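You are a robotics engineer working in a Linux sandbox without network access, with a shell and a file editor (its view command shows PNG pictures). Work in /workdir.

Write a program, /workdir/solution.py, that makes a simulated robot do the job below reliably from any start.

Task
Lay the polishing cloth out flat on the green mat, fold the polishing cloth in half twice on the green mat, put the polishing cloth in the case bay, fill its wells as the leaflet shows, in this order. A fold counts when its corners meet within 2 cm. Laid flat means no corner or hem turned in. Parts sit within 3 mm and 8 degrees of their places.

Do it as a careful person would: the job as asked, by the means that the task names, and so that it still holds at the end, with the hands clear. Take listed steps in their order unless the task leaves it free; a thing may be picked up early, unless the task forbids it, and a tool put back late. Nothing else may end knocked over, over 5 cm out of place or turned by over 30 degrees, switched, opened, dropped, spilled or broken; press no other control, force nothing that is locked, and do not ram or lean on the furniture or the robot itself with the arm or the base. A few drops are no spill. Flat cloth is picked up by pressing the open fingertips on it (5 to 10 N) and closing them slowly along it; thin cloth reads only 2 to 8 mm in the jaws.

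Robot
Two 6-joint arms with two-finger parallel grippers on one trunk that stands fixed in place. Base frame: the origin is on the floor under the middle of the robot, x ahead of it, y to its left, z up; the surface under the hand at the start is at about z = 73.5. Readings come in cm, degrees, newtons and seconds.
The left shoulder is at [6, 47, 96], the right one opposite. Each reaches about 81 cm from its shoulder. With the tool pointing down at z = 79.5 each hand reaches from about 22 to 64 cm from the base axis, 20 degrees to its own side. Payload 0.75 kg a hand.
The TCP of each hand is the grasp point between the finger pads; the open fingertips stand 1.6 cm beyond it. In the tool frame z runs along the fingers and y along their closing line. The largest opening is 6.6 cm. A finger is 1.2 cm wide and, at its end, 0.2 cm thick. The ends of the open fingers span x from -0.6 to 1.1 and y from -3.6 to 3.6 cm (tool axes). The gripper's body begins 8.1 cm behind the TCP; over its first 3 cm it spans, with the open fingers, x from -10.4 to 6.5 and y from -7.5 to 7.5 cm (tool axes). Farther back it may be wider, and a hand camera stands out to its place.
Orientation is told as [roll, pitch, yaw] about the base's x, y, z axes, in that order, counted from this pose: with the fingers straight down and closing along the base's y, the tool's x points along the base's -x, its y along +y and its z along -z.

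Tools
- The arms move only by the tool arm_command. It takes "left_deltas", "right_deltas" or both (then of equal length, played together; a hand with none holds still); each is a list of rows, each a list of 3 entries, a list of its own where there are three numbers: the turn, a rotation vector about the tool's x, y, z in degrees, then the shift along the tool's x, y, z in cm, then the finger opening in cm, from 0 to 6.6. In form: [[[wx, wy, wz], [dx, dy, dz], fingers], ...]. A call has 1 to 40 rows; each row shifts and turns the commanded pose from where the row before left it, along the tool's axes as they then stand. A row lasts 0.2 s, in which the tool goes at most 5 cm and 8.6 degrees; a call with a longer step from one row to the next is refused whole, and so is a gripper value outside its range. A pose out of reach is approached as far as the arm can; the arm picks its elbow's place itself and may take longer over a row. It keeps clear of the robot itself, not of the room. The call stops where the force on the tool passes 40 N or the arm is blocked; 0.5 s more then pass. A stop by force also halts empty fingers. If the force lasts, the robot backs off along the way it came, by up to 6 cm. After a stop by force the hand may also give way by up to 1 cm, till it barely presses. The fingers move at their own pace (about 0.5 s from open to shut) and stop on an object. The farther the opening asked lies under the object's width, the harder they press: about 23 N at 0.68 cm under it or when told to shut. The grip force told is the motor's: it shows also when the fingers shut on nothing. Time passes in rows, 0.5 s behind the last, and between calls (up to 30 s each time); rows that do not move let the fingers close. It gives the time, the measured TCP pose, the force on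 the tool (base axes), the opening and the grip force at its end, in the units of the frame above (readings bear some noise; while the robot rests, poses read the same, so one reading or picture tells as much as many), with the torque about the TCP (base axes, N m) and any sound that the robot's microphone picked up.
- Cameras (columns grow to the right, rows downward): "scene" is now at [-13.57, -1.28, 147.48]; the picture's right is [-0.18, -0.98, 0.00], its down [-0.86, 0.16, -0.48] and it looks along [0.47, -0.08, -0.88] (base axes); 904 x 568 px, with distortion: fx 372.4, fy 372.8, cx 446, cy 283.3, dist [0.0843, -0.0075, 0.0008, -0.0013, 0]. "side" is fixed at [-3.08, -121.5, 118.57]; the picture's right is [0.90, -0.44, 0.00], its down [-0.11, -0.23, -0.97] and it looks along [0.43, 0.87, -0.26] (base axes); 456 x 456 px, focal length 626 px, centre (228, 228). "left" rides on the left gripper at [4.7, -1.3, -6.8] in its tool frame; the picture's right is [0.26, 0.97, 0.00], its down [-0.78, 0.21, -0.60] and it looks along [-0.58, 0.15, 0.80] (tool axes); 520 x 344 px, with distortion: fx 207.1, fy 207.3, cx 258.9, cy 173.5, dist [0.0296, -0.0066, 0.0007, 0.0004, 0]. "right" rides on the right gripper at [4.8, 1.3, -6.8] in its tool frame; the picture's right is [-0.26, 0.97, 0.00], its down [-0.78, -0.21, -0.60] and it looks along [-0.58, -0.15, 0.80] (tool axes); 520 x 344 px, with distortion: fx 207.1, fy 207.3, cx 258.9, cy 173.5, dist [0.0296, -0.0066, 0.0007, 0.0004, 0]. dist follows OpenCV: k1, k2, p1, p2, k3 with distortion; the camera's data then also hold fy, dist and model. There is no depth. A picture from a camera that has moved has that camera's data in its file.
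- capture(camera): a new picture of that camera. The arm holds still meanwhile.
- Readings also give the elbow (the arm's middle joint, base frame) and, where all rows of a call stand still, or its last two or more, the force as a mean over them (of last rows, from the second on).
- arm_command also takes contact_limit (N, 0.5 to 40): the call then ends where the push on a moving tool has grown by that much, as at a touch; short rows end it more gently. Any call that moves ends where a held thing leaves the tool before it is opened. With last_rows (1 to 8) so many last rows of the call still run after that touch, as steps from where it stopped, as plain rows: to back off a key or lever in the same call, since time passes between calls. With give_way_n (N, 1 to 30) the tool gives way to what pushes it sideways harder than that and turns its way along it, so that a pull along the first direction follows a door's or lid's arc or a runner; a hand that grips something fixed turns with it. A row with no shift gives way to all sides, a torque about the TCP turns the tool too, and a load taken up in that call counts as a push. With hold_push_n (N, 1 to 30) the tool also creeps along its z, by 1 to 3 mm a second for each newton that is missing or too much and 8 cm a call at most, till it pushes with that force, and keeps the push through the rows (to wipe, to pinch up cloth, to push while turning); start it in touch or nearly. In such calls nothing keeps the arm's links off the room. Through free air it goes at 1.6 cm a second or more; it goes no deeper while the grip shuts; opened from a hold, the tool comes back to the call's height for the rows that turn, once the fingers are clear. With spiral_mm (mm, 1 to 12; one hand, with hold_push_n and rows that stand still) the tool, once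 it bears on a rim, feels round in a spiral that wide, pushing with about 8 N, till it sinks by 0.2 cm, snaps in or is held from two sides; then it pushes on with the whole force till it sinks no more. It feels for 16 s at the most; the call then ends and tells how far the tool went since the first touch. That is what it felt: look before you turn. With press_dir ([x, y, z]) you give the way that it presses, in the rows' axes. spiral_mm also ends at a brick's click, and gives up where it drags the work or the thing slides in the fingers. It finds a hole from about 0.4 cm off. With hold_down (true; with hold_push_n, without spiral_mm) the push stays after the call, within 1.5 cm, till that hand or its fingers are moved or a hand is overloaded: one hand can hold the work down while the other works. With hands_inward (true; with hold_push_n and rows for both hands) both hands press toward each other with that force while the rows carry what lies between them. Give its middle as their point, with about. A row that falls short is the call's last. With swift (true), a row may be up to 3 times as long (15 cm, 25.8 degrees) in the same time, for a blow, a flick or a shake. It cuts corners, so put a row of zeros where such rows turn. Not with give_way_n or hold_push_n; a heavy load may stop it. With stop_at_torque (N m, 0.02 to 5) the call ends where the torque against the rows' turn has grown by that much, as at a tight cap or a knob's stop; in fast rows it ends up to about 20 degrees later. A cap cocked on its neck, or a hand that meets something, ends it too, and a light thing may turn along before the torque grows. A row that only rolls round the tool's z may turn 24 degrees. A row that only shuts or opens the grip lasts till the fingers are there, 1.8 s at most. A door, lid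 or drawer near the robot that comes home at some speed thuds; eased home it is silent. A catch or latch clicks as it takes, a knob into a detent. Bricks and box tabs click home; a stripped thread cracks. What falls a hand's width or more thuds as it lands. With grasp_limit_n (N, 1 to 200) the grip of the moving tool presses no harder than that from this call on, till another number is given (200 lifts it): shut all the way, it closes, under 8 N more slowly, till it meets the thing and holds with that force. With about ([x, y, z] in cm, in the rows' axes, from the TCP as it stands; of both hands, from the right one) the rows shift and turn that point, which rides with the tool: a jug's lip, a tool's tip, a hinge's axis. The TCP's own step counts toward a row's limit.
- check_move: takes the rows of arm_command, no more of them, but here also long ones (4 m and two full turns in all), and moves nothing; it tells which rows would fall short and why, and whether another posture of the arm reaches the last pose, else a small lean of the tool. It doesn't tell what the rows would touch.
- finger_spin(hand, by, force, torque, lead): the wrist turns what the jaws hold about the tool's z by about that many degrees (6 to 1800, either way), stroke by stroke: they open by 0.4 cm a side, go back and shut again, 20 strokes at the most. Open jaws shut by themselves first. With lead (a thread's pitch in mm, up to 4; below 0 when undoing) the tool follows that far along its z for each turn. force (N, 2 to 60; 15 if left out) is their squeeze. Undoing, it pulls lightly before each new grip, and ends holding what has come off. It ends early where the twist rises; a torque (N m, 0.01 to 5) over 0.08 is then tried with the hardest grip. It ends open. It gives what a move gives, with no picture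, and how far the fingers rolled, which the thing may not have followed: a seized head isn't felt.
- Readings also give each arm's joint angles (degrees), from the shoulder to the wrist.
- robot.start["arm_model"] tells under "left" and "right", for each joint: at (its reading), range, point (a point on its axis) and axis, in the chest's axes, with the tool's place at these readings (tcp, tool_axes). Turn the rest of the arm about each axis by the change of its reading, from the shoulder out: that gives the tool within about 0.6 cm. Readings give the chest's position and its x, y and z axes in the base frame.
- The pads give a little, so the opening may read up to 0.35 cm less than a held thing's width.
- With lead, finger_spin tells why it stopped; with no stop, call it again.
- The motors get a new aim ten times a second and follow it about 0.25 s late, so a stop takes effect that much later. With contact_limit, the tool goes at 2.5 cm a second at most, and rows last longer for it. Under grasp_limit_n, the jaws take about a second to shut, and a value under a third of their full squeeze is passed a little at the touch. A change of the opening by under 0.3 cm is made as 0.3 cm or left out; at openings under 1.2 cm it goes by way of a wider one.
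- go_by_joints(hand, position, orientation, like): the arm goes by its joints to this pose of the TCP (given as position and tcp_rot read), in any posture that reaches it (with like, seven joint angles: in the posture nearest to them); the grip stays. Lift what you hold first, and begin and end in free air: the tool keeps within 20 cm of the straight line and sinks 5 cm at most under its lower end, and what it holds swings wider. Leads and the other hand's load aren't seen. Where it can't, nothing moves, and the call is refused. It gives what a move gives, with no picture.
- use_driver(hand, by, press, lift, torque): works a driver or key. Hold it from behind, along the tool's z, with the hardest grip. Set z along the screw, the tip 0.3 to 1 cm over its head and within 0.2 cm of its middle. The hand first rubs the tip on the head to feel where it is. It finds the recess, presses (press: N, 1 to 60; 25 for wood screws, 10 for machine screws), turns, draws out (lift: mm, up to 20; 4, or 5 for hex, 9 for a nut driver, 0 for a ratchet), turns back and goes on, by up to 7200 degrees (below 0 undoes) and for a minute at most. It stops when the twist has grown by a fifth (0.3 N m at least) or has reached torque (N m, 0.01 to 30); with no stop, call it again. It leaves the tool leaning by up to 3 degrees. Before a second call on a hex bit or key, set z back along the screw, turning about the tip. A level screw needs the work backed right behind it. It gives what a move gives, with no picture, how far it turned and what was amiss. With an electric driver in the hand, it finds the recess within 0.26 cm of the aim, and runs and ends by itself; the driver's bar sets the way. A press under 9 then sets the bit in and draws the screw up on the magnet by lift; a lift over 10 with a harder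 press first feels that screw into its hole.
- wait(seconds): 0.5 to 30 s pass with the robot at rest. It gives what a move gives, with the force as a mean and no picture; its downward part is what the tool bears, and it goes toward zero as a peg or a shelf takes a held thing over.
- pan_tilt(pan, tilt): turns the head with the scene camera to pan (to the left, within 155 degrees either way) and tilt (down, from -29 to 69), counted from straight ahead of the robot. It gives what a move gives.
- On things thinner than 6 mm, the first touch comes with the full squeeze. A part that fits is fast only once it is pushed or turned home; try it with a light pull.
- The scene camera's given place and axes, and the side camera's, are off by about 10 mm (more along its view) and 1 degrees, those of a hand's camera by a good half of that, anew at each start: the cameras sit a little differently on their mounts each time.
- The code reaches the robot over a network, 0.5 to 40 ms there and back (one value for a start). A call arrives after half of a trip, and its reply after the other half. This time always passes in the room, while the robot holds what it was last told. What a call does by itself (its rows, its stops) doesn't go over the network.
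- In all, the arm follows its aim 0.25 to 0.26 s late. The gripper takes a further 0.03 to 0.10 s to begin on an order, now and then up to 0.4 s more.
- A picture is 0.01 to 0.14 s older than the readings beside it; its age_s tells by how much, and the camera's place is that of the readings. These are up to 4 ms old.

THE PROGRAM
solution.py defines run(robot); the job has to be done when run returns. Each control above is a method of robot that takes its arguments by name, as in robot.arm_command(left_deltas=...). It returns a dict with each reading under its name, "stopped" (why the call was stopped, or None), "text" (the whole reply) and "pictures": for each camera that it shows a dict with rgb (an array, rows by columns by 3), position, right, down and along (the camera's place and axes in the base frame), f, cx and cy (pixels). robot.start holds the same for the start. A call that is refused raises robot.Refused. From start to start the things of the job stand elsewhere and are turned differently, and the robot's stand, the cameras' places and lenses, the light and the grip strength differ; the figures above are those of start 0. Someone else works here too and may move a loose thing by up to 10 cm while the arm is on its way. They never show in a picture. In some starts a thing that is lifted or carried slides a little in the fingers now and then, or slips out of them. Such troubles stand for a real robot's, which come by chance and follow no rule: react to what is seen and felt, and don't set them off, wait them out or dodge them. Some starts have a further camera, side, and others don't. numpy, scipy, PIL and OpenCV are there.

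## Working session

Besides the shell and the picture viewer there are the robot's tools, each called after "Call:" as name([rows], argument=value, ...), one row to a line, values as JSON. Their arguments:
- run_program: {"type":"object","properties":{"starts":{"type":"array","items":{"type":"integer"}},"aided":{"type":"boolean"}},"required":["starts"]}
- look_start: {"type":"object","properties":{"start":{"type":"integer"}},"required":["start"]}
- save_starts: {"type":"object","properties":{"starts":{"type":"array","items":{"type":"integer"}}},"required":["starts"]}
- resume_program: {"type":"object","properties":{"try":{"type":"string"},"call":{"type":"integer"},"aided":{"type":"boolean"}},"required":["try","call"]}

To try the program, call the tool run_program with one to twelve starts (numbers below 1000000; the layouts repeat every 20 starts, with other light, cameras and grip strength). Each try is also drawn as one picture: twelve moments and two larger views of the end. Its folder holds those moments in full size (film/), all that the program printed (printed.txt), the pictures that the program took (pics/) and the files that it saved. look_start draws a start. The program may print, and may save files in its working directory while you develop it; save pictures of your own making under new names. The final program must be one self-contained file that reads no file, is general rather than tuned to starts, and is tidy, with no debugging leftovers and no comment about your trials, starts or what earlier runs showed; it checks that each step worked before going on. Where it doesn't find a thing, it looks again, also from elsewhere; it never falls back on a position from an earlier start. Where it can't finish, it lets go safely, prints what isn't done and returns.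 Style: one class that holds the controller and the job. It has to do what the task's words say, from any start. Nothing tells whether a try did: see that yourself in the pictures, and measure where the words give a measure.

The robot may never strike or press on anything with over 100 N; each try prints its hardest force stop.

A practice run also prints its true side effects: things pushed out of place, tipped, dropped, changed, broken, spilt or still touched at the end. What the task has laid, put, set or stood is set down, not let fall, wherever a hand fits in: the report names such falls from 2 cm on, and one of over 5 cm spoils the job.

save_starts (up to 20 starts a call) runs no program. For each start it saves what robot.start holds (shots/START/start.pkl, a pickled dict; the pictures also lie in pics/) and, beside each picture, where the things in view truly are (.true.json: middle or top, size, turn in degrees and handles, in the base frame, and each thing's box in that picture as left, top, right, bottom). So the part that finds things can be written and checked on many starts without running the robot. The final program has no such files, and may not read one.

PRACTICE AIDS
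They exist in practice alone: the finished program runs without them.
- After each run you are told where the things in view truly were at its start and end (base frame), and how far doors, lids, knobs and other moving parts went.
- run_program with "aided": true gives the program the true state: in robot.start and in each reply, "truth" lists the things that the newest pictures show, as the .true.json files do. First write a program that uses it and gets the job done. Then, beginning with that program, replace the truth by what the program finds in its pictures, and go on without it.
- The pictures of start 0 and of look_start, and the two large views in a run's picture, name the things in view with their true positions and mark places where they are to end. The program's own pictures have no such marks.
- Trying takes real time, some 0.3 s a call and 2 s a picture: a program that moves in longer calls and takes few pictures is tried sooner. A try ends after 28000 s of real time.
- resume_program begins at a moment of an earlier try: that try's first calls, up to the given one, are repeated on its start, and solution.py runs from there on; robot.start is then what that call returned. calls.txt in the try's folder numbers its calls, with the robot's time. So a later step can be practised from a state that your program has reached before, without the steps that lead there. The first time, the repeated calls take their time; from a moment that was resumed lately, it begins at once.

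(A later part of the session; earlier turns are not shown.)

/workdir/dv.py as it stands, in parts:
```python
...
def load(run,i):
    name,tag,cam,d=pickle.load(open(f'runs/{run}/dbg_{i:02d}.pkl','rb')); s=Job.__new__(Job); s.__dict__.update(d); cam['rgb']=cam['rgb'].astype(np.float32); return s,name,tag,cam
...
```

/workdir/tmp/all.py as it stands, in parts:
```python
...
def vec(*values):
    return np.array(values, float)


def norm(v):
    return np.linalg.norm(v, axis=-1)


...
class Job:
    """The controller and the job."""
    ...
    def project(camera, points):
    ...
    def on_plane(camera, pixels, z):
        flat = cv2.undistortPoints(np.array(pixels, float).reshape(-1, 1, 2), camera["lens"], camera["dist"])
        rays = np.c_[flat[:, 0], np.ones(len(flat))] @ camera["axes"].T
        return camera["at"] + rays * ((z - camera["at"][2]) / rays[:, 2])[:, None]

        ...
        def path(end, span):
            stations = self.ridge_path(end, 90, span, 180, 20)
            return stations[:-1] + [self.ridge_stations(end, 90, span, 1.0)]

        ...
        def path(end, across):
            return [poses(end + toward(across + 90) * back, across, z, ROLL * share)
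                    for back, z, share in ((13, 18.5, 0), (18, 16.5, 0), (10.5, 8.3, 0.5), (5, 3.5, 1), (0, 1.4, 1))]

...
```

```bash
cd /workdir; cat src/70_parts.py; cat tmp/ed.py; cat rs.sh lg2.sh; diff <(sed -n '/def fold_again/,/def stow_cloth/p' src_096/50_fold.py) <(sed -n '/def fold_again/,/def stow_cloth/p' src/50_fold.py)
```

```text
    # ------------------------------------------------------ filling the wells

    @staticmethod
    def tips_on(name, foot, axes):
        """Where the fingertips are when a tool with these axes holds a part that stands at foot."""
        return foot + UP * (PARTS[name]["grip"] + 0.8 * -axes[2, 2]) + axes[:, 2] * 0.8

    @staticmethod
    def width_of(name):
        return 2 * max(radius for _, _, radius, _ in PARTS[name]["bands"])

    def grasp_axes(self, name, foot, lean, spare):
        """The tool's axes, with this lean, that hold the part at foot best clear of the others; or None."""
        options = []
        for change in range(-100, 101, 10):
            axes = tool_axes(self.bearing("right", foot) + change, lean)
            tips = self.tips_on(name, foot, axes)
            if all(self.reaches("right", tips + UP * z, axes) for z in (-1, 4)):
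                room = self.clearance(tips, axes, self.width_of(name) + spare, [name])
                options.append((min(room, spare / 2) - abs(change) / 100, axes))
        return max(options, key=lambda option: option[0])[1] if options else None

    def part_from_hand(self, name, reach):
        """Place a part anew by the right hand's picture; False if it is not within reach of where it was."""
        camera = self.look("right")
        foot, likeness = self.search_part(camera, self.colour_maps(camera), name,
                                          self.places[name][0] + grid(reach, reach, 0.3))
        self.trace("%s seen %.2f moved %s" % (name, likeness, foot - self.places[name][0]), [])
        if likeness > 0.4:
            self.places[name] = (foot, UP)
        return likeness > 0.4

    def take_part(self, name):
        """Grip a standing part with the lean that its well needs, and lift it; False if it is not held."""
        hand, part = "right", PARTS[name]
        lean = next((lean for lean in range(0, 46, 3) if self.grasp_axes(name, self.seat(name) + UP, lean, 1) is not None), None)
        axes = None if lean is None else self.grasp_axes(name, self.places[name][0], lean, 2)
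        if axes is None:
            return False
        over = part["bands"][-1][1] - part["grip"] + 1.6
        opening = self.width_of(name) + 2

        def tips(height):
            return self.tips_on(name, self.places[name][0], axes) + UP * height

        self.approach({hand: (at_height(tips(0), TRAVEL_Z - 2), axes)}, OPEN)
        if not self.part_from_hand(name, 4):
            return False
        self.move(hand, tips(over + 0.8), axes, opening)
        self.steer({hand: (tips(over), axes)})
        if not self.part_from_hand(name, 1.5):
            return False
        for height in np.r_[np.arange(over - 0.5, 0.3, -1.1), 0.2, 0]:
            self.steer({hand: (tips(height), axes)})
        self.trace("at part, off %s" % (self.pose(hand)[0] - tips(0)), [hand])
        self.grip({hand: [0, 0, 0]})
        point, turned = self.pose(hand)
        foot, upright = turned.T @ (self.places[name][0] - point), turned.T @ UP
        upright = unit(upright * vec(1, 0, 1))
        self.held = (foot * vec(1, 0, 1), upright)
        self.move(hand, at_height(self.aim(hand)[0], TRAVEL_Z - 3 + part["grip"]), step=2.5)
        self.trace("lifted", [hand])
        del self.places[name]
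        self.lean = lean
        return self.holds_part(name)

    def holds_part(self, name):
        if self.reading["right_opening"] < self.width_of(name) * 0.6:
            self.held = None
        return self.held is not None

    def held_place(self):
        point, axes = self.pose("right")
        return point + axes @ self.held[0], axes @ self.held[1]

    def holding_pose(self, foot, axes):
        """The hand's pose, near these axes, that holds the part upright with its foot there."""
        axis = axes @ self.held[1]
        axes = turn(unit(np.cross(axis, UP)) * np.degrees(np.arccos(np.clip(axis[2], -1, 1)))) @ axes
        return foot - axes @ self.held[0], axes

    def hold_over(self, seat, heights, axes):
        for height in heights:
            self.steer({"right": self.holding_pose(seat + UP * (WELL_DEPTH + height), axes)})

    def lower_into(self, seat):
        """Lower the held part into its well till it meets something; gives how high over its seat it then is.

        The joints stick and slip under small corrections but repeat a whole stroke well, so the stroke
        is rehearsed over the well till it ends at its middle, and only then carried through.
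        """
        hand, mark = "right", seat + UP * (WELL_DEPTH + 0.55)
        end, axes = self.aim(hand)
        end = end + mark - self.held_place()[0]
        out = self.bearing(hand, seat)
        aside = UP * 2.4 - toward(out) * 0.9 + toward(out + 90) * 1.1

        def stroke(depth):
            self.play(self.route([{hand: (point, axes, None)} for point in
                                  (end + UP * 2, end + aside, end + aside, end + UP * 1.6, end - UP * depth)], 0.55))

        log = []
        for count in range(6):
            stroke(0)
            miss = self.held_place()[0] - mark
            log.append("%s F%.0f" % (miss.round(2), self.reading["right_ft_force"][2]))
            end = end - miss * (1 if count < 2 else 0.6)
            if norm(miss[:2]) < 0.08 and count:
                break
        free, end = self.reading[hand + "_ft_force"][2], end - toward(out) * 0.14  # the wrist trails outward
        stroke(1.1)
        for count in range(11):
            miss, push = self.held_place()[0] - seat, self.reading[hand + "_ft_force"][2] - free
            log.append("%s F%.0f" % (miss.round(2), self.reading["right_ft_force"][2]))
            on_rim = miss[2] > WELL_DEPTH - 0.45
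            if count > 4 if on_rim else push > 7:
                break
            shift = UP * np.clip((push - 4) / 12, -0.3, 0.3) - unit(at_height(miss, 0)) * 0.25 if on_rim else -UP * 0.4
            self.move(hand, self.aim(hand)[0] + shift)
        self.trace("lowered " + " ".join(log), [])
        return self.held_place()[0][2] - seat[2]

    def has_room(self, name, point, axes):
        """Whether the hand, holding that part, gets to this pose clear of the other parts."""
        return self.reaches("right", point, axes, 1) and self.clearance(point, axes, self.width_of(name), [name]) > -0.3

    def aim_at_well(self, name):
        """Bring the held part down over its well, looking three times; False if it is lost or cannot be aimed."""
        hand, seat = "right", self.seat(name)
        axes = self.grasp_axes(name, seat + UP, self.lean, 1.2)
        if axes is None:
            return False
        point = at_height(self.holding_pose(seat, axes)[0], TRAVEL_Z - 3 + PARTS[name]["grip"]) - toward(yaw_of(axes)) * 2
        high = self.leaning(hand, point, yaw_of(axes), self.lean)
        self.approach({hand: (point, axes if high is None else high)}, 0)
        if not (self.holds_part(name) and self.look_at_case((16, 8, 3, 2), (1, 1, 0.5, 1.2, 1.2, 1.5), name)):
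            return False
        self.debug(name, "high")
        point, upright = self.holding_pose(seat, axes)
        if norm(rotvec(upright @ axes.T)) > 12 and not self.has_room(name, point, upright):
            return False
        self.move(hand, point + UP * (WELL_DEPTH + 6), upright, step=2)
        self.hold_over(seat, (5, 4.5), axes)
        if not self.look_at_case((7, 3, 2), (0.5, 0.5, 0.15, 0.3, 0.3, 0.7), name, 0.25):
            return False
        self.hold_over(seat, (3.3, 2.4), axes)
        seen = self.look_at_case((3, 2), (0.2, 0.2, 0, 0, 0, 0.3), name, 0.25)
        self.debug(name, "low")
        return seen and self.holds_part(name)

    def insert_part(self, name):
        """Stand the held part in its well and let go; False if it is lost or does not go in."""
        for _ in range(3):
            if self.aim_at_well(name) and self.lower_into(self.seat(name)) < 0.8 and self.holds_part(name):
                self.release_part()
                return True
            self.rise()
            if not self.holds_part(name):
                break
            self.survey(name)
        return False

    def stand_back(self, name, home):
        """Stand the held part where it was, or on the mat if the hand has no room there."""
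        poses = [self.holding_pose(foot, tool_axes(self.bearing("right", foot) + change, self.lean))
                 for foot in (home, self.on_mat(-8, -11), self.on_mat(2, -11)) for change in (0, 30, -30, 60)]
        point, axes = next((pose for pose in poses if self.has_room(name, *pose)), poses[0])
        self.approach({"right": (point + UP * 2.5, axes)}, None)
        for height in (1.5, 0.7, 0.2, -0.1, -0.2):
            self.steer({"right": (point + UP * height, axes)})
        self.release_part()

    def rise(self):
        start, turned = self.pose("right")
        for height in (0.5, 1.5, 3, 5):
            self.steer({"right": (start + UP * height, turned)})
        self.move("right", self.aim("right")[0] + UP * 4)

    def release_part(self):
        self.grip({"right": [self.reading["right_opening"] + 1.3] * 2})
        self.held = None
        self.rise()
def sub(p,a,b,n=1):
    p={'H':'src/00_head.py','A':'src/10_arms.py','C':'src/20_cams.py','CS':'src/30_cloth_sight.py','CH':'src/40_cloth_hand.py','FL':'src/45_flat.py','FO':'src/50_fold.py','S':'src/60_parts_sight.py','P':'src/70_parts.py','J':'src/90_job.py'}.get(p,p)
    t=open(p).read(); assert t.count(a)==n,(p,a,t.count(a)); open(p,'w').write(t.replace(a,b))
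def put(p,name,text):
    """Replace the method name (with its decorator) by text."""
    import re
    p={'H':'src/00_head.py','A':'src/10_arms.py','C':'src/20_cams.py','CS':'src/30_cloth_sight.py','CH':'src/40_cloth_hand.py','FL':'src/45_flat.py','FO':'src/50_fold.py','S':'src/60_parts_sight.py','P':'src/70_parts.py','J':'src/90_job.py'}.get(p,p)
    t=open(p).read(); m=re.search(r'(    @staticmethod\n)?    def %s\(.*?(?=\n\n    (?:def |@|# -)|\Z)'%name,t,re.S); assert m,name
    new=t[:m.start()]+text.strip('\n')+t[m.end():] if text.strip() else t[:m.start()].rstrip('\n')+t[m.end():]
    open(p,'w').write(new.rstrip('\n')+'\n')
#!/bin/bash
for d in runs/$1*; do echo "== ${d#runs/} L$((${d##*start}%20))"; grep -E '^R |Error' $d/log.txt | sed 's/^R //; s/  */ /g; s/\[ /[/g; s/ diag [^z]*z/ z/; s/top-lower //; s/ lnrf.* top / top /; s/ t=/@/; s/draw 1.1/draw/' | cut -c1-${2:-130} | awk '/^(draw|pull|spread|bare|A[-@]|B[-@]|fold_once|unfold|flat)/{printf "%s; ",$0; next}{print}'; echo "stops: force $(grep -c 'STOP.*force' $d/log.txt) left $(grep -c 'STOP.*left the' $d/log.txt) short $(grep -c 'short by' $d/log.txt)"; done
#!/bin/bash
cat runs/$1*/log.txt | grep -v '^    area' | sed 's/ F \[[^]]*\]//g; s/ gf [0-9.]*//g; s/ t=[0-9.]*//; s/  */ /g' | cut -c1-${2:-200}
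2c2
<         """Lift the once folded cloth across its middle and lay it down with the new fold toward the case."""
---
>         """Hang the once folded cloth up by its middle and lay it down with the new fold toward the case."""
10c10
<         def poses(centre, across, z, tilt=0):
---
>         def poses(centre, across, z, wish=0):
13,16c13,15
<                 arm = rotation @ at_height(point - middle, 0)
<                 arm = arm + unit(arm) * self.PULL / 2
<                 point = at_height(centre, MAT_Z + z) + turn(toward(across + 90) * tilt) @ arm
<                 rolled = (turn(toward(across) * roll) @ rotation @ axes for roll in sorted(range(-45, 46, 3), key=abs))
---
>                 point = at_height(centre, MAT_Z + z) + rotation @ at_height(point - middle, 0)
>                 rolls = sorted(range(-45, 46, 3), key=lambda roll: abs(roll - wish))
>                 rolled = (turn(toward(across) * roll) @ rotation @ axes for roll in rolls)
25,27c24,25
<             B = self.BACK
<             return [poses(end + toward(across + 90) * back, across, z)
<                     for back, z in ((13, 17), (B, 15.5), (B - 7.5, 8.3), (B - 13, 3.5), (0, 1.2))]
---
>             return [poses(end + toward(across + 90) * back, across, z, ROLL * share)
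>                     for back, z, share in ((13, 18.5, 0), (18, 16.5, 0), (10.5, 8.3, 0.5), (5, 3.5, 1), (0, 1.4, 1))]
34,35c32,33
<             last = poses(end, across, 1.2)
<             if not possible([last]):
---
>             last = poses(end, across, 1.4, ROLL)
>             if not possible([last]) or self.level_spot("right", end + toward(across + 90) * 1.5, across, 0, 10) is None:
38c36,38
<             return (abs(across) / 10 + max(lean_of(last[h][1]) - lean_of(held[h][1]) for h in HANDS) / 4
---
>             rolls = [rotvec(last[h][1] @ (turn(UP * (across - taken)) @ held[h][1]).T) @ toward(across) for h in HANDS]
>             self.rolls = rolls
>             return (abs(across) / 5 + (ROLL - min(rolls)) / 6
45,46c45,46
<         ways, hung = path(*place), poses(middle, taken, 16)
<         self.trace("R square at %s %d cost %.0f" % (place[0] - self.mat, place[1], cost(place)), [])
---
>         ways, hung = path(*place), poses(middle, taken, 17.5)
>         self.trace("R square at %s %d cost %.0f rolls %s" % (place[0] - self.mat, place[1], cost(place), np.round(self.rolls)), [])
51,54d50
<         tilts = [poses(middle, taken, z, self.TILT) for z in (20, 18, 20)]
<         if self.TILT and possible(tilts):
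<             self.play(self.route(tilts + [hung], 2))
<             self.peek('tilted')
62c58
<         self.let_go(*HANDS, opening=2)
---
>         self.let_go(*HANDS, opening=1.4, away=toward(place[1] - 90) * 2.3 + UP * 0.8)
```

```bash
cd /workdir; cat tmp/t18.py; python3 tmp/t18.py 102 103 104 105 106 | cut -c1-220; ./rs.sh 106 | grep -v '^part' | cut -c1-330
```

```text
import sys,glob,re,numpy as np
np.set_printoptions(precision=1,suppress=True)
exec(open('tmp/t16.py').read().split('far_rows')[0])
for r in sys.argv[1:]:
  for d in sorted(glob.glob(f'runs/{r}_*')):
    L=open(d+'/log.txt').read().split('\n')
    for i,l in enumerate(L):
        if not l.startswith('R bay'): continue
        j=max(k for k in range(i) if L[k].startswith('R square along')); seg=L[j:i]
        if any('R fold_again' in x for x in seg[1:]): continue
        at=[x for x in L[:j] if 'R square at' in x][-1].split('R square at')[1].split(' t=')[0]
        D=[hands(x)['r'] for x in seg if 'down off' in x]; P=[hands(x)['r'][5] for x in seg if '] pinch' in x]; off=[re.search(r'\[([^\[]*?)\]\)',x).group(1) for x in seg if 'down off' in x]
        if not D: continue
        print(d[5:8]+'_'+d[-3:],re.sub(r'.*?\] ','',at,1).replace('cost','c'),'|','off',off[-1].replace(' ',''),'ln%d lag%.1f F%.0f'%(D[-1][3],D[-1][1][2],D[-1][4][2]),P,L[j].split('SPREAD')[1].split()[0],'->',l.split('SPREAD')[1],l.split('[')[1].split(']')[0],'z',l.split('[')[2].split(']')[0])
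102_500 0 c 14 rolls [-6. 18.] | off 0.3,0.45,0.24 ln19 lag-1.5 F14 [0.0, 0.0, 0.3] 0.88 ->  2.39 4.3 6.4 z 0.5 0.3 0.1 0.5
102_500 0 c 14 rolls [-6. 18.] | off 0.3,0.45,0.24 ln19 lag-1.5 F14 [0.0, 0.0, 0.3] 0.88 ->  2.39 4.3 6.4 z 0.5 0.3 0.1 0.5
102_514 15 c 10 rolls [12. 12.] | off 0.06,0.26,0.38 ln33 lag-1.7 F13 [0.32] 1.54 ->  1.36 3.6 7.8 z 0.5 0.3 0.1 0.5
102_514 15 c 10 rolls [12. 12.] | off 0.06,0.26,0.38 ln33 lag-1.7 F13 [0.32] 1.54 ->  1.31 3.6 7.9 z 0.5 0.3 0.1 0.6
103_522 30 c 9 rolls [15. 21.] | off 0.05,0.09,0.16 ln40 lag-1.8 F16 [0.29] 4.26 ->  3.96 2.3 6.7 z 0.3 0.2 0.1 1.1
104_540 15 c 13 rolls [-3. 18.] | off -0.03,-0.01,0.34 ln31 lag-2.0 F16 [0.39] 1.81 ->  1.30 4.  6.7 z 0.7 0.4 0.1 0.9
104_542 30 c 9 rolls [15. 27.] | off -0.09,0.01,0.37 ln42 lag-2.2 F15 [0.31] 1.69 ->  0.96 3.9 7.3 z 0.5 0.3 0.1 0.9
104_544 0 c 13 rolls [-6. 18.] | off 0.36,0.42,0.19 ln11 lag-1.8 F16 [0.16] 2.28 ->  1.81 4.7 8.2 z 0.4 0.2 0.1 0.6
104_546 0 c 11 rolls [ 6. 21.] | off -0.06,0.12,0.17 ln7 lag-1.3 F19 [0.0, 0.0, 0.19] 3.03 ->  5.69 4.9 7.2 z 0.2 0.9 0.5 0.1
104_548 0 c 12 rolls [ 0. 18.] | off 0.1,0.34,0.11 ln2 lag-1.6 F16 [0.0, 0.0, 0.2] 4.54 ->  5.22 8.4 6.3 z 2.  0.3 0.1 1.4
104_550 15 c 10 rolls [ 9. 18.] | off 0.12,0.29,0.15 ln10 lag-2.3 F17 [0.21] 14.28 ->  13.52 -0.2  9.  z 0.3 2.4 0.7 0.1
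104_552 15 c 13 rolls [-3. 21.] | off 0.19,0.48,-0.05 ln32 lag-2.4 F15 [0.36] 1.26 ->  0.95 5.  6.9 z 0.4 0.3 0.1 1. 
104_553 30 c 13 rolls [ 0. 27.] | off -0.06,0.05,0.1 ln34 lag-3.1 F17 [0.18] 17.74 ->  16.60 1.  9.3 z 1.8 2.7 0.4 0.6
105_560 15 c 14 rolls [-6. 18.] | off 0.13,-0.07,0.11 ln29 lag-1.9 F16 [0.33] 0.98 ->  0.86 4.9 6.1 z 0.4 0.3 0.1 0.6
105_562 15 c 9 rolls [15. 21.] | off 0.16,-0.06,0.35 ln34 lag-2.2 F16 [0.34] 1.39 ->  1.04 4.  6.7 z 0.5 0.3 0.1 0.9
105_570 45 c 10 rolls [12. 33.] | off -0.11,0.15,0.61 ln45 lag-2.7 F17 [0.19] 1.71 ->  3.06 5.5 6.9 z 0.5 0.3 0.1 0.8
105_571 30 c 14 rolls [-6. 30.] | off 0.18,0.01,0.4 ln42 lag-2.8 F17 [0.29] 2.63 ->  3.47 3.5 7.4 z 0.5 0.3 0.2 0.4
105_575 15 c 14 rolls [-6.  3.] | off -0.15,0.09,0.53 ln38 lag-3.0 F20 [0.25] 3.32 ->  3.49 3.8 7.1 z 0.2 0.1 0.1 0.6
106_580 0 c 11 rolls [-12.  18.] | off 0.13,0.04,0.24 ln15 lag-2.3 F19 [0.2] 0.81 ->  2.07 7.2 5.9 z 0.4 0.3 0.1 0.9
106_582 0 c 10 rolls [-9. 21.] | off 0.37,0.39,0.15 ln15 lag-1.9 F18 [0.0, 0.2] 3.13 ->  2.52 6.1 6.8 z 0.2 0.1 0.1 1.2
106_588 0 c 9 rolls [-6. 18.] | off 0.26,0.47,0.19 ln11 lag-2.2 F18 [0.38] 1.22 ->  0.68 7.5 5.7 z 0.5 0.3 0.1 0.6
106_590 0 c 10 rolls [-12.  -9.] | off 0.26,0.56,0.17 ln9 lag-2.4 F20 [0.34] 1.24 ->  0.98 6.3 6.  z 0.7 0.4 0.1 0.7
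106_591 15 c 13 rolls [-9. 21.] | off -0.04,0.01,0.2 ln33 lag-2.5 F16 [0.34] 3.17 ->  3.62 5.9 6.4 z 0.4 0.2 0.1 0.4
106_592 0 c 12 rolls [-12.  21.] | off 0.17,0.35,0.1 ln12 lag-2.1 F17 [0.2] 3.49 ->  3.47 6.5 6.6 z 0.3 0.3 0.1 0.4
106_599 0 c 10 rolls [-9. 21.] | off 0.1,-0.02,0.17 ln17 lag-1.9 F17 [0.36] 1.62 ->  1.07 6.1 6.7 z 0.4 0.3 0.1 0.6
== 106_start580 L0
draw; A@96/28.3; spread; flat True a865 top 0.5 over 0.3 #3; fold_once True a442 [15.1 30.2] w0.5@167; fold1 left [0.1 0. 0.5] right [0.2 -0.6 0.6] hem [-3.6 0.2 0.4] sides [15.1 30.2] #4
fold_again True a223 [15.3 15.4] w3.1@230
square along [0.2 -0.2 0.1 -0. ] out [0.4 -0. -0.1 -0.2] z [0.5 0.3 0.1 0.9] SPREAD 0.81 #5
stow_cloth True None@267
bay True [7.2 5.9] z [0.4 0.3 0.1 0.9] SPREAD 2.07
stops: force 1 left 0 short 0
== 106_start581 L1
draw; A@98/28.7; spread; pull; pull; pull; B@242/28.7; timeout
stops: force 1 left 0 short 0
== 106_start582 L2
draw; A@90/28.2; spread; flat True a864 top 0.8 over 0.2 #3; fold_once True a444 [15.4 30.2] w0.6@157; fold1 left [0. 0.3 0.9] right [0.3 -0.4 0.5] hem [0.2 -2.7 0.4] sides [15.4 30.2] #4
fold_again True a232 [15.9 16.6] w2.2@235
square along [0.7 -0.1 -0.1 -0.5] out [0.9 -0.3 -1.8 1.2] z [0.1 0.1 0.1 0.9] SPREAD 3.13 #5
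stow_cloth True None@280
bay True [6.1 6.8] z [0.2 0.1 0.1 1.2] SPREAD 2.52
stops: force 1 left 1 short 0
== 106_start583 L3
draw; A@96/30.7; B@155/28.1; B@211/27.3; A@264/28.2; timeout
stops: force 0 left 0 short 0
== 106_start584 L4
draw; A@96/27.7; spread; flat True a866 top 0.8 over 0.3 #3; fold_once True a445 [15.1 30.3] w0.6@165; fold1 left [0. 0.4 0.3] right [-0.2 0.4 0. ] hem [-3.4 2.9 0.2] sides [15.1 30.3] #4
fold_again False a402 [15.9 29.2] w5.0@232
stops: force 0 left 0 short 0
== 106_start588 L8
draw; A@93/28.6; spread; pull; flat True a868 top 0.4 over -0.8 #4; fold_once True a443 [15.4 30.2] w0.5@182; fold1 left [0.2 0.2 0.1] right [0.5 -0.3 0.1] hem [0.1 3.5 0.1] sides [15.4 30.2] #5
fold_again True a231 [15.3 16.1] w1.3@254
square along [0.2 -0.4 -0.2 0.5] out [0.4 0.1 0.1 -0.7] z [0.5 0.3 0.1 0.5] SPREAD 1.22 #6
stow_cloth True None@287
bay True [7.5 5.7] z [0.5 0.3 0.1 0.6] SPREAD 0.68
stops: force 0 left 1 short 0
== 106_start590 L10
draw; A@92/28.5; spread; pull; flat True a867 top 0.8 over -2.5 #4; fold_once True a443 [15.1 30.2] w0.5@181; fold1 left [0. 0.3 0.2] right [0.4 -0.4 0.5] hem [1.6 3.2 0.3] sides [15.1 30.2] #5
fold_again True a218 [15.1 15.1] w1.3@251
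square along [0.3 -0.5 0.5 -0.4] out [0. -0.2 -0.2 0.3] z [0.7 0.4 0.1 0.8] SPREAD 1.24 #6
stow_cloth True None@284
bay True [6.3 6. ] z [0.7 0.4 0.1 0.7] SPREAD 0.98
stops: force 0 left 0 short 0
== 106_start591 L11
draw; A@96/27.1; spread; pull; pull; flat True a868 top 0.7 over -0.6 #5; fold_once True a431 [15. 30.2] w0.6@223; fold1 left [-1. 0.3 0. ] right [0. -0.5 0.2] hem [-3.5 -3. 0.2] sides [15. 30.2] #6
fold_again True a221 [15.2 16. ] w1.4@294
square along [0.6 0.2 -1.8 0.9] out [0.3 -0.4 0.9 -0.8] z [0.3 0.1 0.1 0.3] SPREAD 3.17 #7
stow_cloth True None@331
bay True [5.9 6.4] z [0.4 0.2 0.1 0.4] SPREAD 3.62
stops: force 1 left 0 short 0
== 106_start592 L12
draw; A@94/28.7; pull; pull; pull; flat True a861 top 1.0 over -1.4 #5; fold_once True a448 [15. 30.6] w0.5@210; fold1 left [0. 0.8 0.1] right [0.2 0. 0.6] hem [-3.6 -1.4 0.3] sides [15. 30.6] #6
fold_again True a241 [16.1 16.8] w1.9@286
square along [0.9 -1.5 -0.6 1. ] out [-0.6 1.7 -0.5 -0.7] z [0.3 0.1 0.1 0.5] SPREAD 3.49 #7
stow_cloth True None@319
bay True [6.5 6.6] z [0.3 0.3 0.1 0.4] SPREAD 3.47
stops: force 1 left 3 short 1
== 106_start593 L13
draw; A@96/27.6; spread; pull; B@175/27.9; spread; pull; pull; timeout
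stops: force 0 left 0 short 0
== 106_start594 L14
draw; A@90/27.1; spread; pull; B@203/28.4; pull; spread; pull; timeout
stops: force 1 left 0 short 0
== 106_start599 L19
draw; A@95/28.2; spread; flat True a866 top 0.8 over -0.6 #3; fold_once True a443 [15.1 30.2] w0.5@163; fold1 left [-0.2 0.3 0. ] right [0.3 -0.3 0.6] hem [-3.6 3.6 0.2] sides [15.1 30.2] #4
fold_again True a228 [15.3 15.6] w1.2@218
square along [0.3 -0.3 0.4 -0.3] out [0.5 -0.3 -0.8 0.6] z [0.4 0.3 0.1 0.5] SPREAD 1.62 #5
stow_cloth True None@255
bay True [6.1 6.7] z [0.4 0.3 0.1 0.6] SPREAD 1.07
stops: force 0 left 0 short 0/workdir/tmp/t18.py:14: DeprecationWarning: 'count' is passed as positional argument
  print(d[5:8]+'_'+d[-3:],re.sub(r'.*?\] ','',at,1).replace('cost','c'),'|','off',off[-1].replace(' ',''),'ln%d lag%.1f F%.0f'%(D[-1][3],D[-1][1][2],D[-1][4][2]),P,L[j].split('SPREAD')[1].split()[0],'->',l.split('SPREAD')[1],l.split('[')[1].split(']')[0],'z',l.split('[')[2].split(']')[0])
```

```bash
cd /workdir; cat sq.py | head -30; python3 sq.py 6 12 106_start580:4,5,7 106_start588:5,6,8 106_start590:5,6,8 106_start599:4,5,7 105_start570:5,6 105_start562:4,5 105_start560:4,5; ls runs/106_start580 runs/105_start570
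```

```text
# python3 sq.py cols half RUN:snap ... : enlarged top views round the cloth
import sys,glob,pickle
from dev import *
cols,half=int(sys.argv[1]),float(sys.argv[2]); ims=[]; N=1560//cols//2*2
for a in sys.argv[3:]:
    r,ks=a.split(':'); d=glob.glob(f'runs/{r}*')[0]
    for k in ks.split(','):
        tag,cam,mat,ax,c,t=pickle.load(open(f'{d}/snap_{int(k):02d}.pkl','rb')); cam['rgb']=cam['rgb'].astype(np.float32)
        j=Job.__new__(Job); j.mat,j.mat_axes=mat,ax; o=j.cloth_outline(cam); o=o[0] if o and np.ptp(o[0],axis=0)[:2].min()>12 and c[0,1]>mat[1]-21 else (mat+vec(5,-32.5,0))[None]; m=(o.max(0)+o.min(0))/2
        res=2*half/N; X=np.stack(np.meshgrid(m[0]+half-np.arange(N)*res,m[1]+half-np.arange(N)*res,[73.9],indexing='ij'),-1)[:,:,0]
        px=j.project(cam,X).astype(np.float32); im=cv2.remap(cam['rgb'],px[...,0],px[...,1],cv2.INTER_CUBIC)
        im=np.clip(im*1.25,0,255).astype(np.uint8)[...,::-1].copy()
        for i,p in enumerate(c):
            q=j.on_plane(cam,j.project(cam,p[None]),73.9)[0]; q=(int((m[1]+half-q[1])/res),int((m[0]+half-q[0])/res)); cv2.circle(im,q,2,(255,0,0),-1); cv2.putText(im,str(i),q,0,.5,(255,255,255))
        cv2.putText(im,'%s #%s %.1f'%(d.split('start')[1],k,norm(c[:,None]-c[None]).max()),(3,14),0,.5,(0,255,255)); ims.append(im)
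ims+=[ims[0]*0]*(-len(ims)%cols); cv2.imwrite('tmp/m.png',np.vstack([np.hstack(ims[i:i+cols]) for i in range(0,len(ims),cols)]))
runs/105_start570:
calls.txt
cu_00.png
cu_01.png
cu_02.png
cu_03.png
cu_04.png
cu_05.png
film
film.png
log.txt
pic_bay.pkl
pics
printed.txt
snap_00.pkl
snap_01.pkl
snap_02.pkl
snap_03.pkl
snap_04.pkl
snap_05.pkl
snap_06.pkl
snap_07.pkl
solution.py
state_00.pkl
state_01.pkl
state_02.pkl
state_03.pkl
state_04.pkl
state_05.pkl
state_06.pkl
state_07.pkl
top_00.png
top_01.png
top_02.png
top_03.png
top_04.png
top_05.png
top_06.png
top_07.png

runs/106_start580:
calls.txt
cu_00.png
cu_01.png
cu_02.png
cu_03.png
cu_04.png
cu_05.png
cu_06.png
cu_07.png
cu_08.png
cu_09.png
cu_10.png
cu_11.png
cu_12.png
cu_13.png
cu_14.png
cu_15.png
cu_16.png
cu_17.png
cu_18.png
cu_19.png
dbg_00.pkl
dbg_01.pkl
dbg_02.pkl
dbg_03.pkl
dbg_04.pkl
dbg_05.pkl
dbg_06.pkl
dbg_07.pkl
dbg_08.pkl
dbg_09.pkl
dbg_10.pkl
dbg_11.pkl
dbg_12.pkl
dbg_13.pkl
film
film.png
log.txt
pic_bay.pkl
pics
printed.txt
rel_00.pkl
rel_01.pkl
rel_02.pkl
rel_03.pkl
rel_04.pkl
rel_05.pkl
rel_06.pkl
snap_00.pkl
snap_01.pkl
snap_02.pkl
snap_03.pkl
snap_04.pkl
snap_05.pkl
snap_06.pkl
snap_07.pkl
snap_08.pkl
snap_09.pkl
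snap_10.pkl
snap_11.pkl
snap_12.pkl
snap_13.pkl
snap_14.pkl
solution.py
state_00.pkl
state_01.pkl
state_02.pkl
state_03.pkl
state_04.pkl
state_05.pkl
state_06.pkl
state_07.pkl
state_08.pkl
state_09.pkl
state_10.pkl
state_11.pkl
state_12.pkl
state_13.pkl
state_14.pkl
top_00.png
top_01.png
top_02.png
top_03.png
top_04.png
top_05.png
top_06.png
top_07.png
top_08.png
top_09.png
top_10.png
top_11.png
top_12.png
top_13.png
top_14.png
```

View /workdir/tmp/m.png

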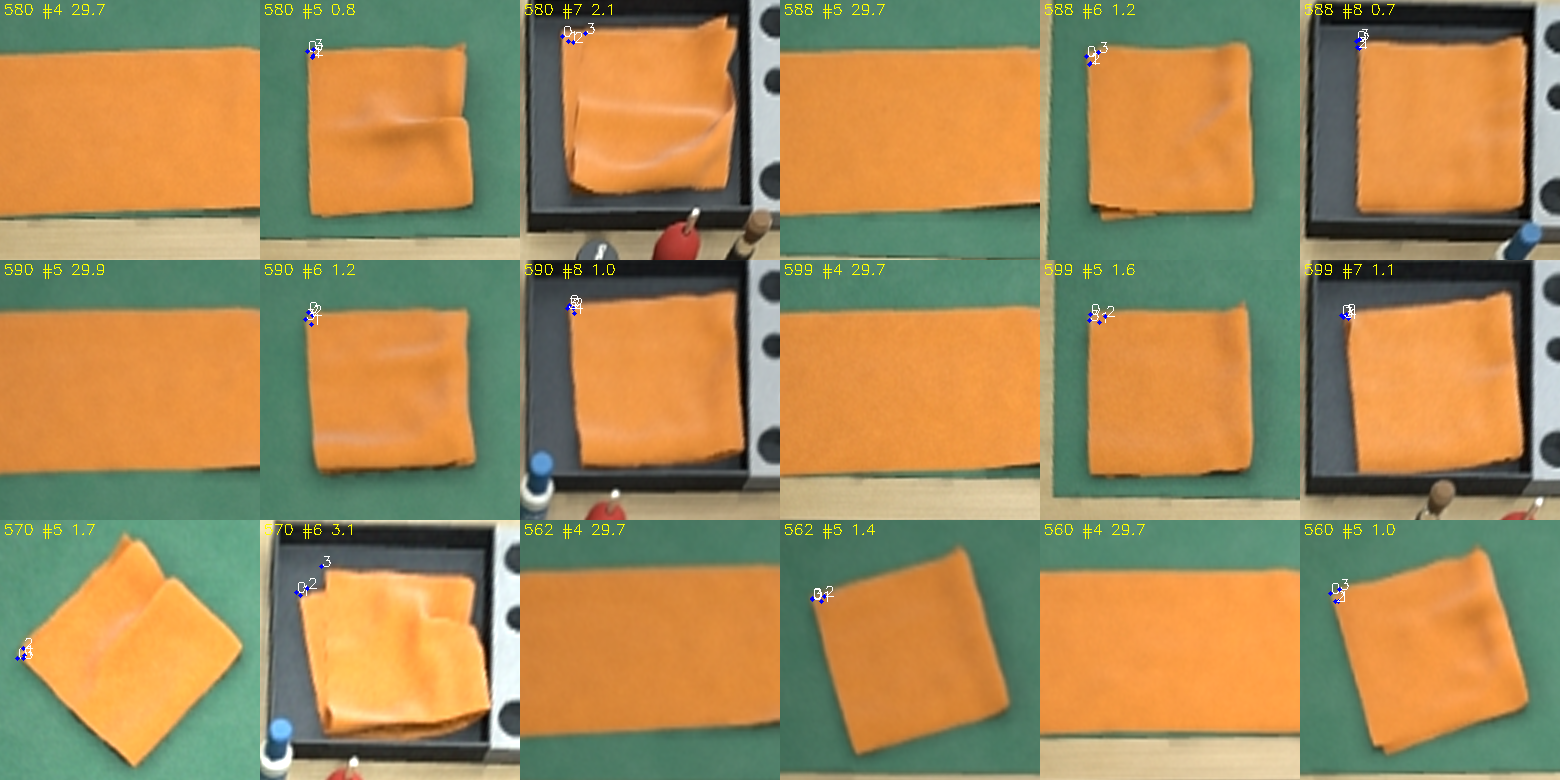

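```bash
cd /workdir; ls runs/*/pic_bay.pkl | wc -l; cat > tmp/t19.py <<'E'
import sys,glob,pickle
sys.path.insert(0,'/workdir')
from dev import *
import builtins
ims=[]
for f in sorted(glob.glob('runs/10[2-6]*/pic_bay.pkl')):
    cam,mat,ax,c,op=pickle.load(open(f,'rb')); cam['rgb']=cam['rgb'].astype(np.float32)
    if c is None: continue
    j=Job.__new__(Job); N=260; half=11; m=c.mean(0)+vec(-7.5,-7.5,0); res=2*half/N
    X=np.stack(np.meshgrid(m[0]+half-np.arange(N)*res,m[1]+half-np.arange(N)*res,[74.3],indexing='ij'),-1)[:,:,0]
    px=j.project(cam,X).astype(np.float32); im=cv2.remap(cam['rgb'],px[...,0],px[...,1],cv2.INTER_CUBIC)
    g=np.log(im@vec(1,.5,0)+5); g=g-cv2.GaussianBlur(g,(0,0),12)*0
    ref=np.median(g[90:170,90:170]); im=np.clip(128+(g-ref)*500,0,255).astype(np.uint8); im=cv2.cvtColor(im,cv2.COLOR_GRAY2BGR)
    for i,p in enumerate(c):
        q=j.on_plane(cam,j.project(cam,p[None]),74.3)[0]; q=(int((m[1]+half-q[1])/res),int((m[0]+half-q[0])/res)); cv2.circle(im,q,2,(255,0,0),-1); cv2.putText(im,str(i),q,0,.5,(0,0,255))
    cv2.putText(im,'%s %.1f'%(f.split('start')[1][:3],norm(c[:,None]-c[None]).max()),(130,14),0,.5,(0,255,255)); ims.append(im)
cols=6; ims+=[ims[0]*0]*(-len(ims)%cols); cv2.imwrite('tmp/m.png',np.vstack([np.hstack(ims[i:i+cols]) for i in range(0,len(ims),cols)]))
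E
python3 tmp/t19.py
```

```text
20/workdir/tmp/t19.py:12: RuntimeWarning: invalid value encountered in log
  g=np.log(im@vec(1,.5,0)+5); g=g-cv2.GaussianBlur(g,(0,0),12)*0
/workdir/tmp/t19.py:13: RuntimeWarning: invalid value encountered in cast
  ref=np.median(g[90:170,90:170]); im=np.clip(128+(g-ref)*500,0,255).astype(np.uint8); im=cv2.cvtColor(im,cv2.COLOR_GRAY2BGR)
```

View /workdir/tmp/m.png

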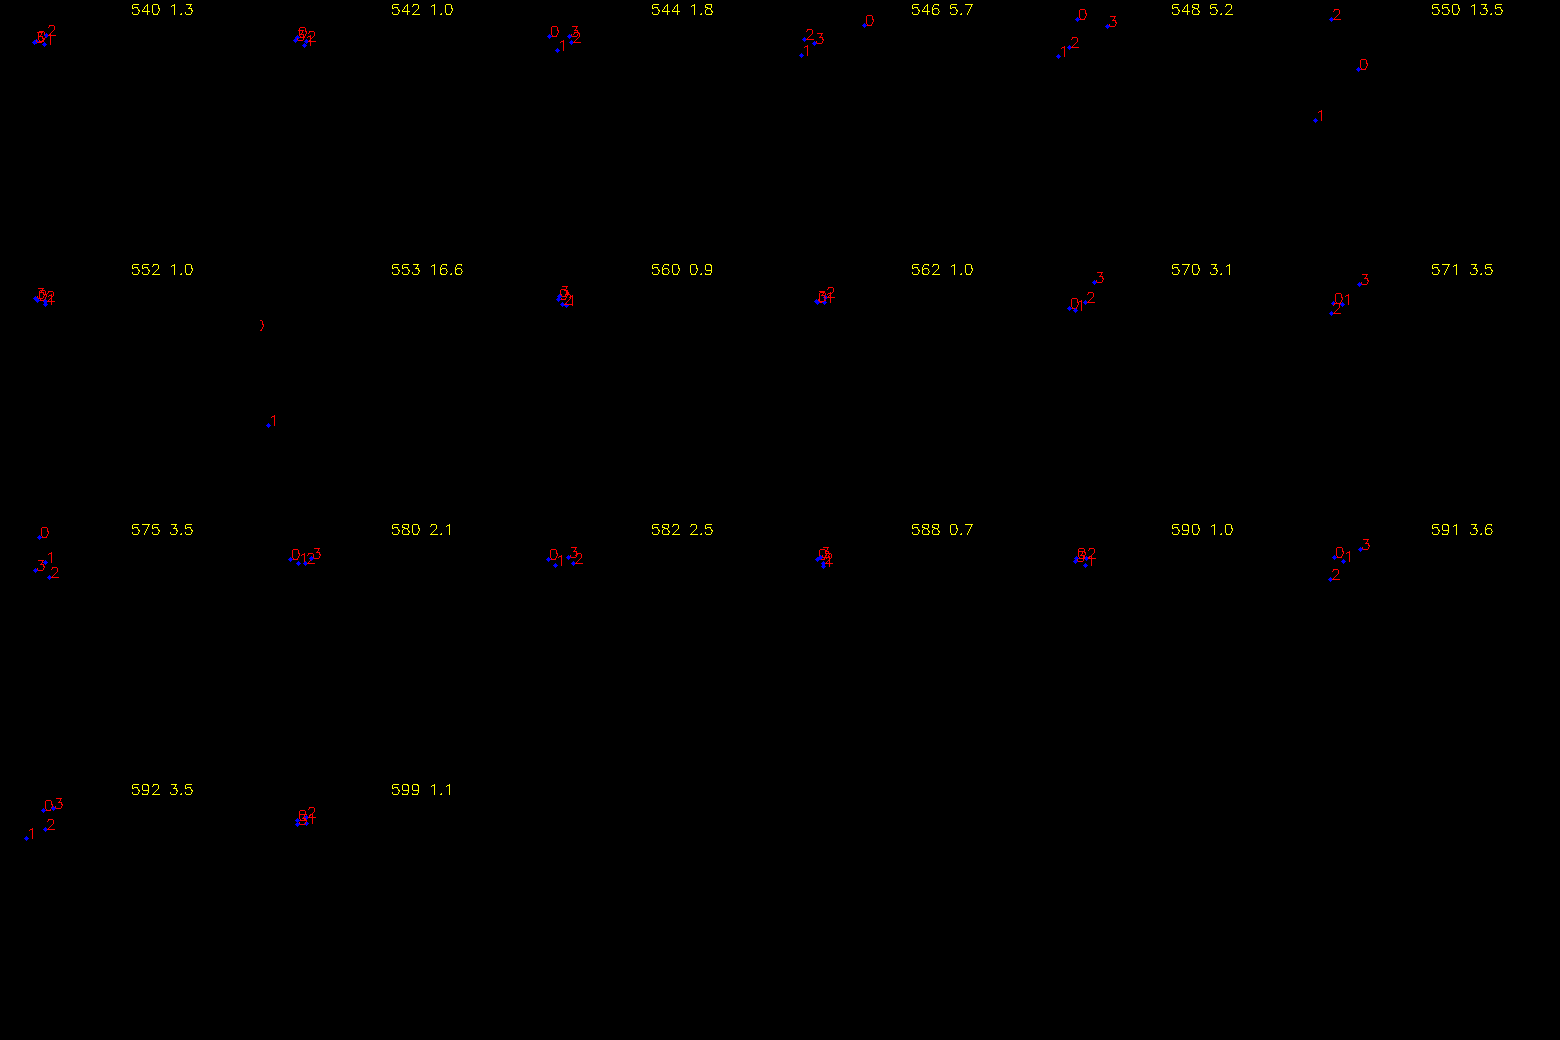

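```bash
cd /workdir; sed -i 's/g=np.log(im@vec(1,.5,0)+5)/g=np.log(np.maximum(im,0)@vec(1,.5,0)+5)/' tmp/t19.py; python3 tmp/t19.py
```

```text
(no output)
```

View /workdir/tmp/m.png

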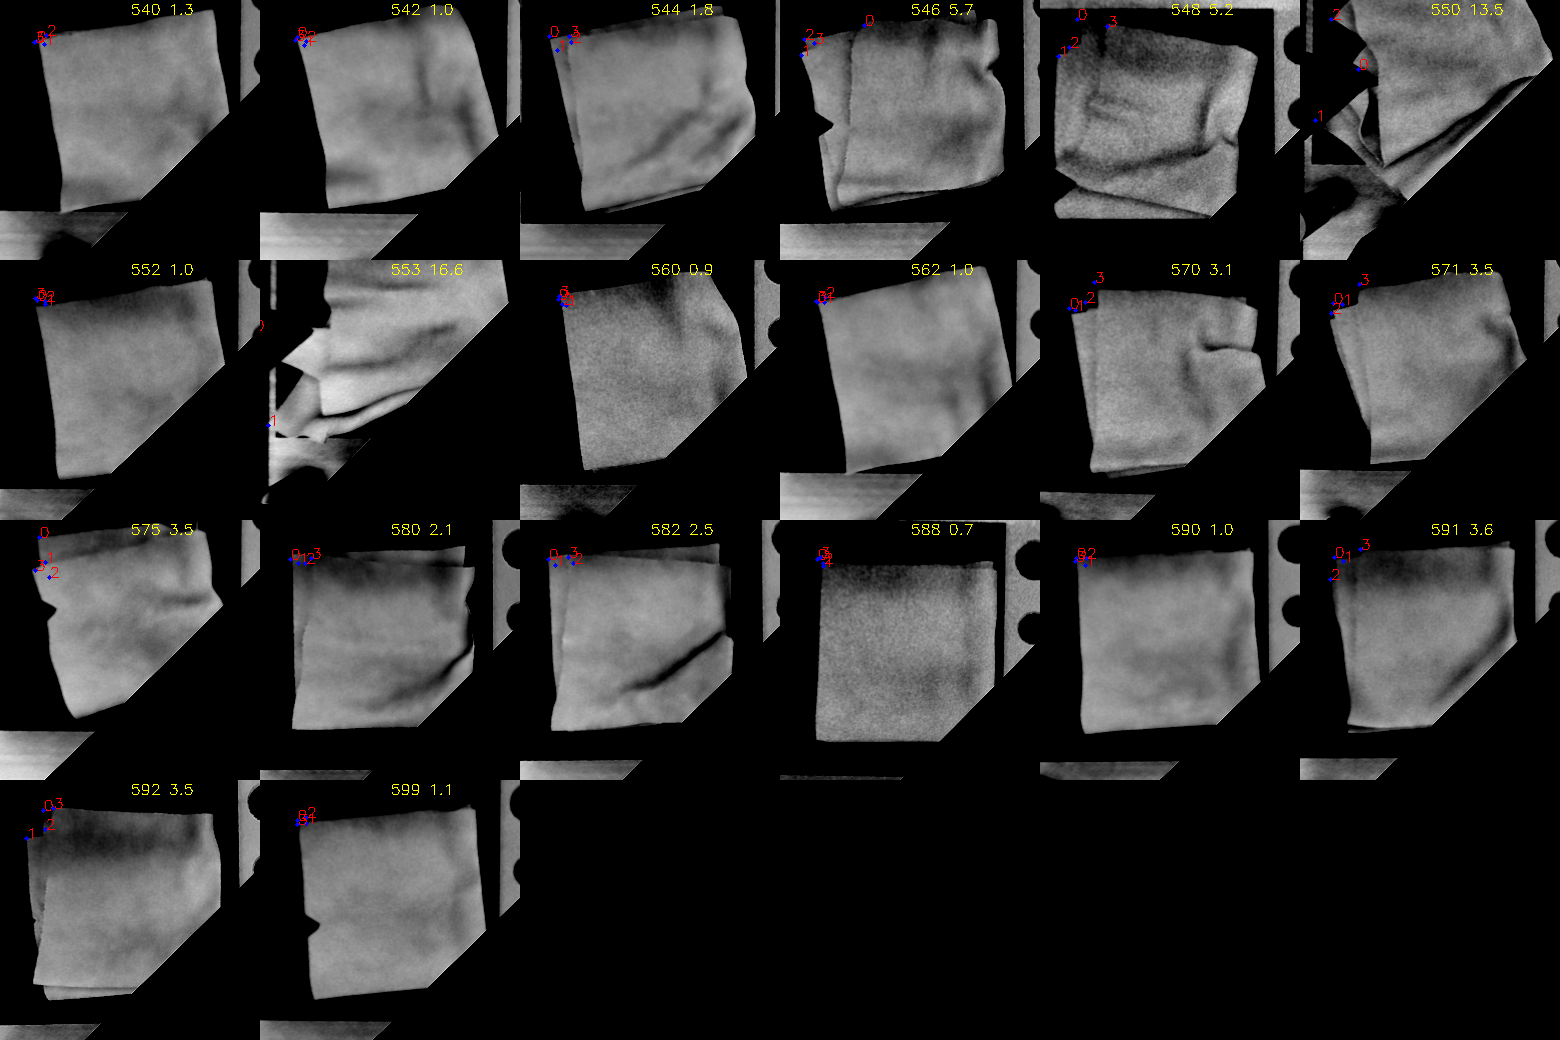

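```bash
cd /workdir; for d in runs/10[2-6]_*; do grep -E '^R (bare|fold_again True|square along)' $d/log.txt | sed 's/ t=.*//; s/R square along.*SPREAD/SP/; s/R fold_again True//; s/R bare/b/' | tr '\n' ' ' | sed "s/^/${d:5:3}_${d: -3} /"; echo; done | grep SP | cut -c1-150; cat tmp/t16.py | head -40
```

```text
102_500  a228 [15.4 15.5] SP 0.88 #6 
102_503  a215 [15.2 15.2] SP 1.24 #6 
102_507  a206 [14.9 15.2] SP 5.35 #5 
102_510  a240 [16.1 17.4] SP 3.26 #18 
102_512  a239 [15.7 16. ] SP 1.27 #5 
102_514  a225 [15.2 15.6] SP 1.54 #7 
103_520  a234 [15.2 16.3] SP 2.28 #5  a227 [15.2 16.3] SP 2.34 #6  a236 [15.9 16.5] SP 3.57 #7 
103_522  a230 [15.5 15.8] SP 1.53 #5  a231 [15.4 15.6] SP 1.14 #6  a235 [15.7 16.4] SP 4.30 #7  a235 [16.  16.3] SP 4.26 #8 
103_524  a225 [15.4 15.5] SP 1.66 #5 
103_526  a229 [15.9 16.2] SP 5.05 #6 
103_528  a239 [16.4 16.4] SP 3.78 #5 
103_530  a233 [15.8 15.9] SP 1.50 #5  a232 [15.5 15.8] SP 2.27 #6  a244 [17.2 17.2] SP 10.00 #7 
103_537  a220 [15.1 15.4] SP 2.36 #7 
104_540  a227 [15.4 15.4] w1.4 SP 1.81 #5 
104_542  a231 [15.5 15.8] w1.2 SP 1.69 #5 
104_544  a229 [15.8 16.7] w3.5 SP 2.28 #5 
104_546  a228 [15.2 16.1] w2.7 SP 3.03 #6 
104_548  a241 [16.  16.9] w1.8 SP 4.54 #7 
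104_550  a274 [16.1 22.9] w10.4 SP 14.28 #5 
104_552  a233 [15.4 15.8] w1.0 SP 1.26 #5 
104_553  a257 [17.3 20. ] w7.6 SP 17.74 #6 
105_560  a232 [15.3 16.1] w1.7 SP 0.98 #5 
105_562  a234 [15.4 15.9] w0.9 SP 1.39 #5 
105_570  a234 [15.5 15.9] w1.4 SP 1.71 #5 
105_571  a232 [15.6 16.3] w1.7 SP 2.63 #7 
105_575  a227 [15.2 16.7] w2.6 SP 3.32 #7 
106_580  a223 [15.3 15.4] w3.1 SP 0.81 #5 
106_582  a232 [15.9 16.6] w2.2 SP 3.13 #5 
106_588  a231 [15.3 16.1] w1.3 SP 1.22 #6 
106_590  a218 [15.1 15.1] w1.3 SP 1.24 #6 
106_591  a221 [15.2 16. ] w1.4 SP 3.17 #7 
106_592  a241 [16.1 16.8] w1.9 SP 3.49 #7 
106_599  a228 [15.3 15.6] w1.2 SP 1.62 #5 
import sys,glob,re,numpy as np
np.set_printoptions(precision=1,suppress=True)
def hands(l): 
    return {h:(np.array(p.split(),float),np.array(g.split(),float),float(y),float(n),np.array(F.split(','),float),float(o)) for h,p,g,y,n,F,o in re.findall(r'\| (\w) at \[(.*?)\] lag \[(.*?)\] yaw (\S+) lean (\S+) F \[(.*?)\] op ([\d.]+)',l)}
far_rows=[];near_rows=[]
for r in sys.argv[1:]:
  for d in sorted(glob.glob(f'runs/{r}_*')):
    try: L=open(d+'/log.txt').read().split('\n')
    except: continue
    for i,l in enumerate(L):
        m=re.search(r'hem \[(.*?)\] fold \[(.*?)\] width (\S+)',l)
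        if not m: continue
        hem,fold=(np.array(m.group(k).split(),float) for k in (1,2)); u=(hem-fold)/np.linalg.norm(hem-fold)
        rest=L[i:i+40]; g=lambda pat:next((x for x in rest if re.search(pat,x)),'')
        D,P=hands(g('down off')),hands(g(r'\] pinch'))
        if len(D)<2 or len(P)<2: continue
        bare=[x.split('bare')[1].split()[0] for x in L[max(0,i-12):i] if 'R bare' in x]
        near=min(D,key=lambda h:D[h][0][0]); far='lr'[near=='l']
        sq=g('R square along'); j=rest.index(g(r'\] pinch')); stop='S' if any('40 N' in x for x in rest[:j]) else '-'
        sp=float(sq.split('SPREAD')[1].split()[0]) if sq and g(r'\] laid') and g('R fold_again') and rest.index(sq)<rest.index(g('R fold_again'))+2 else -1
        n=d[5:8]+'_'+d[-3:]
        far_rows.append((round((D[far][0]-hem)@u,2),n,far,'ln%d z%.1f lag%.1f F%.0f'%(D[far][3],D[far][0][2],D[far][1][2],D[far][4][2]),'b'+(bare or ['-'])[-1],stop,'OP %.2f'%P[far][5],'| near %.2f'%((D[near][0]-fold)@u),'ln%d lag%.1f F%.0f'%(D[near][3],D[near][1][2],D[near][4][2]),'OP %.2f'%P[near][5],'SP',sp))
for r in sorted(far_rows,key=lambda r:r[0]): print(*r)
```

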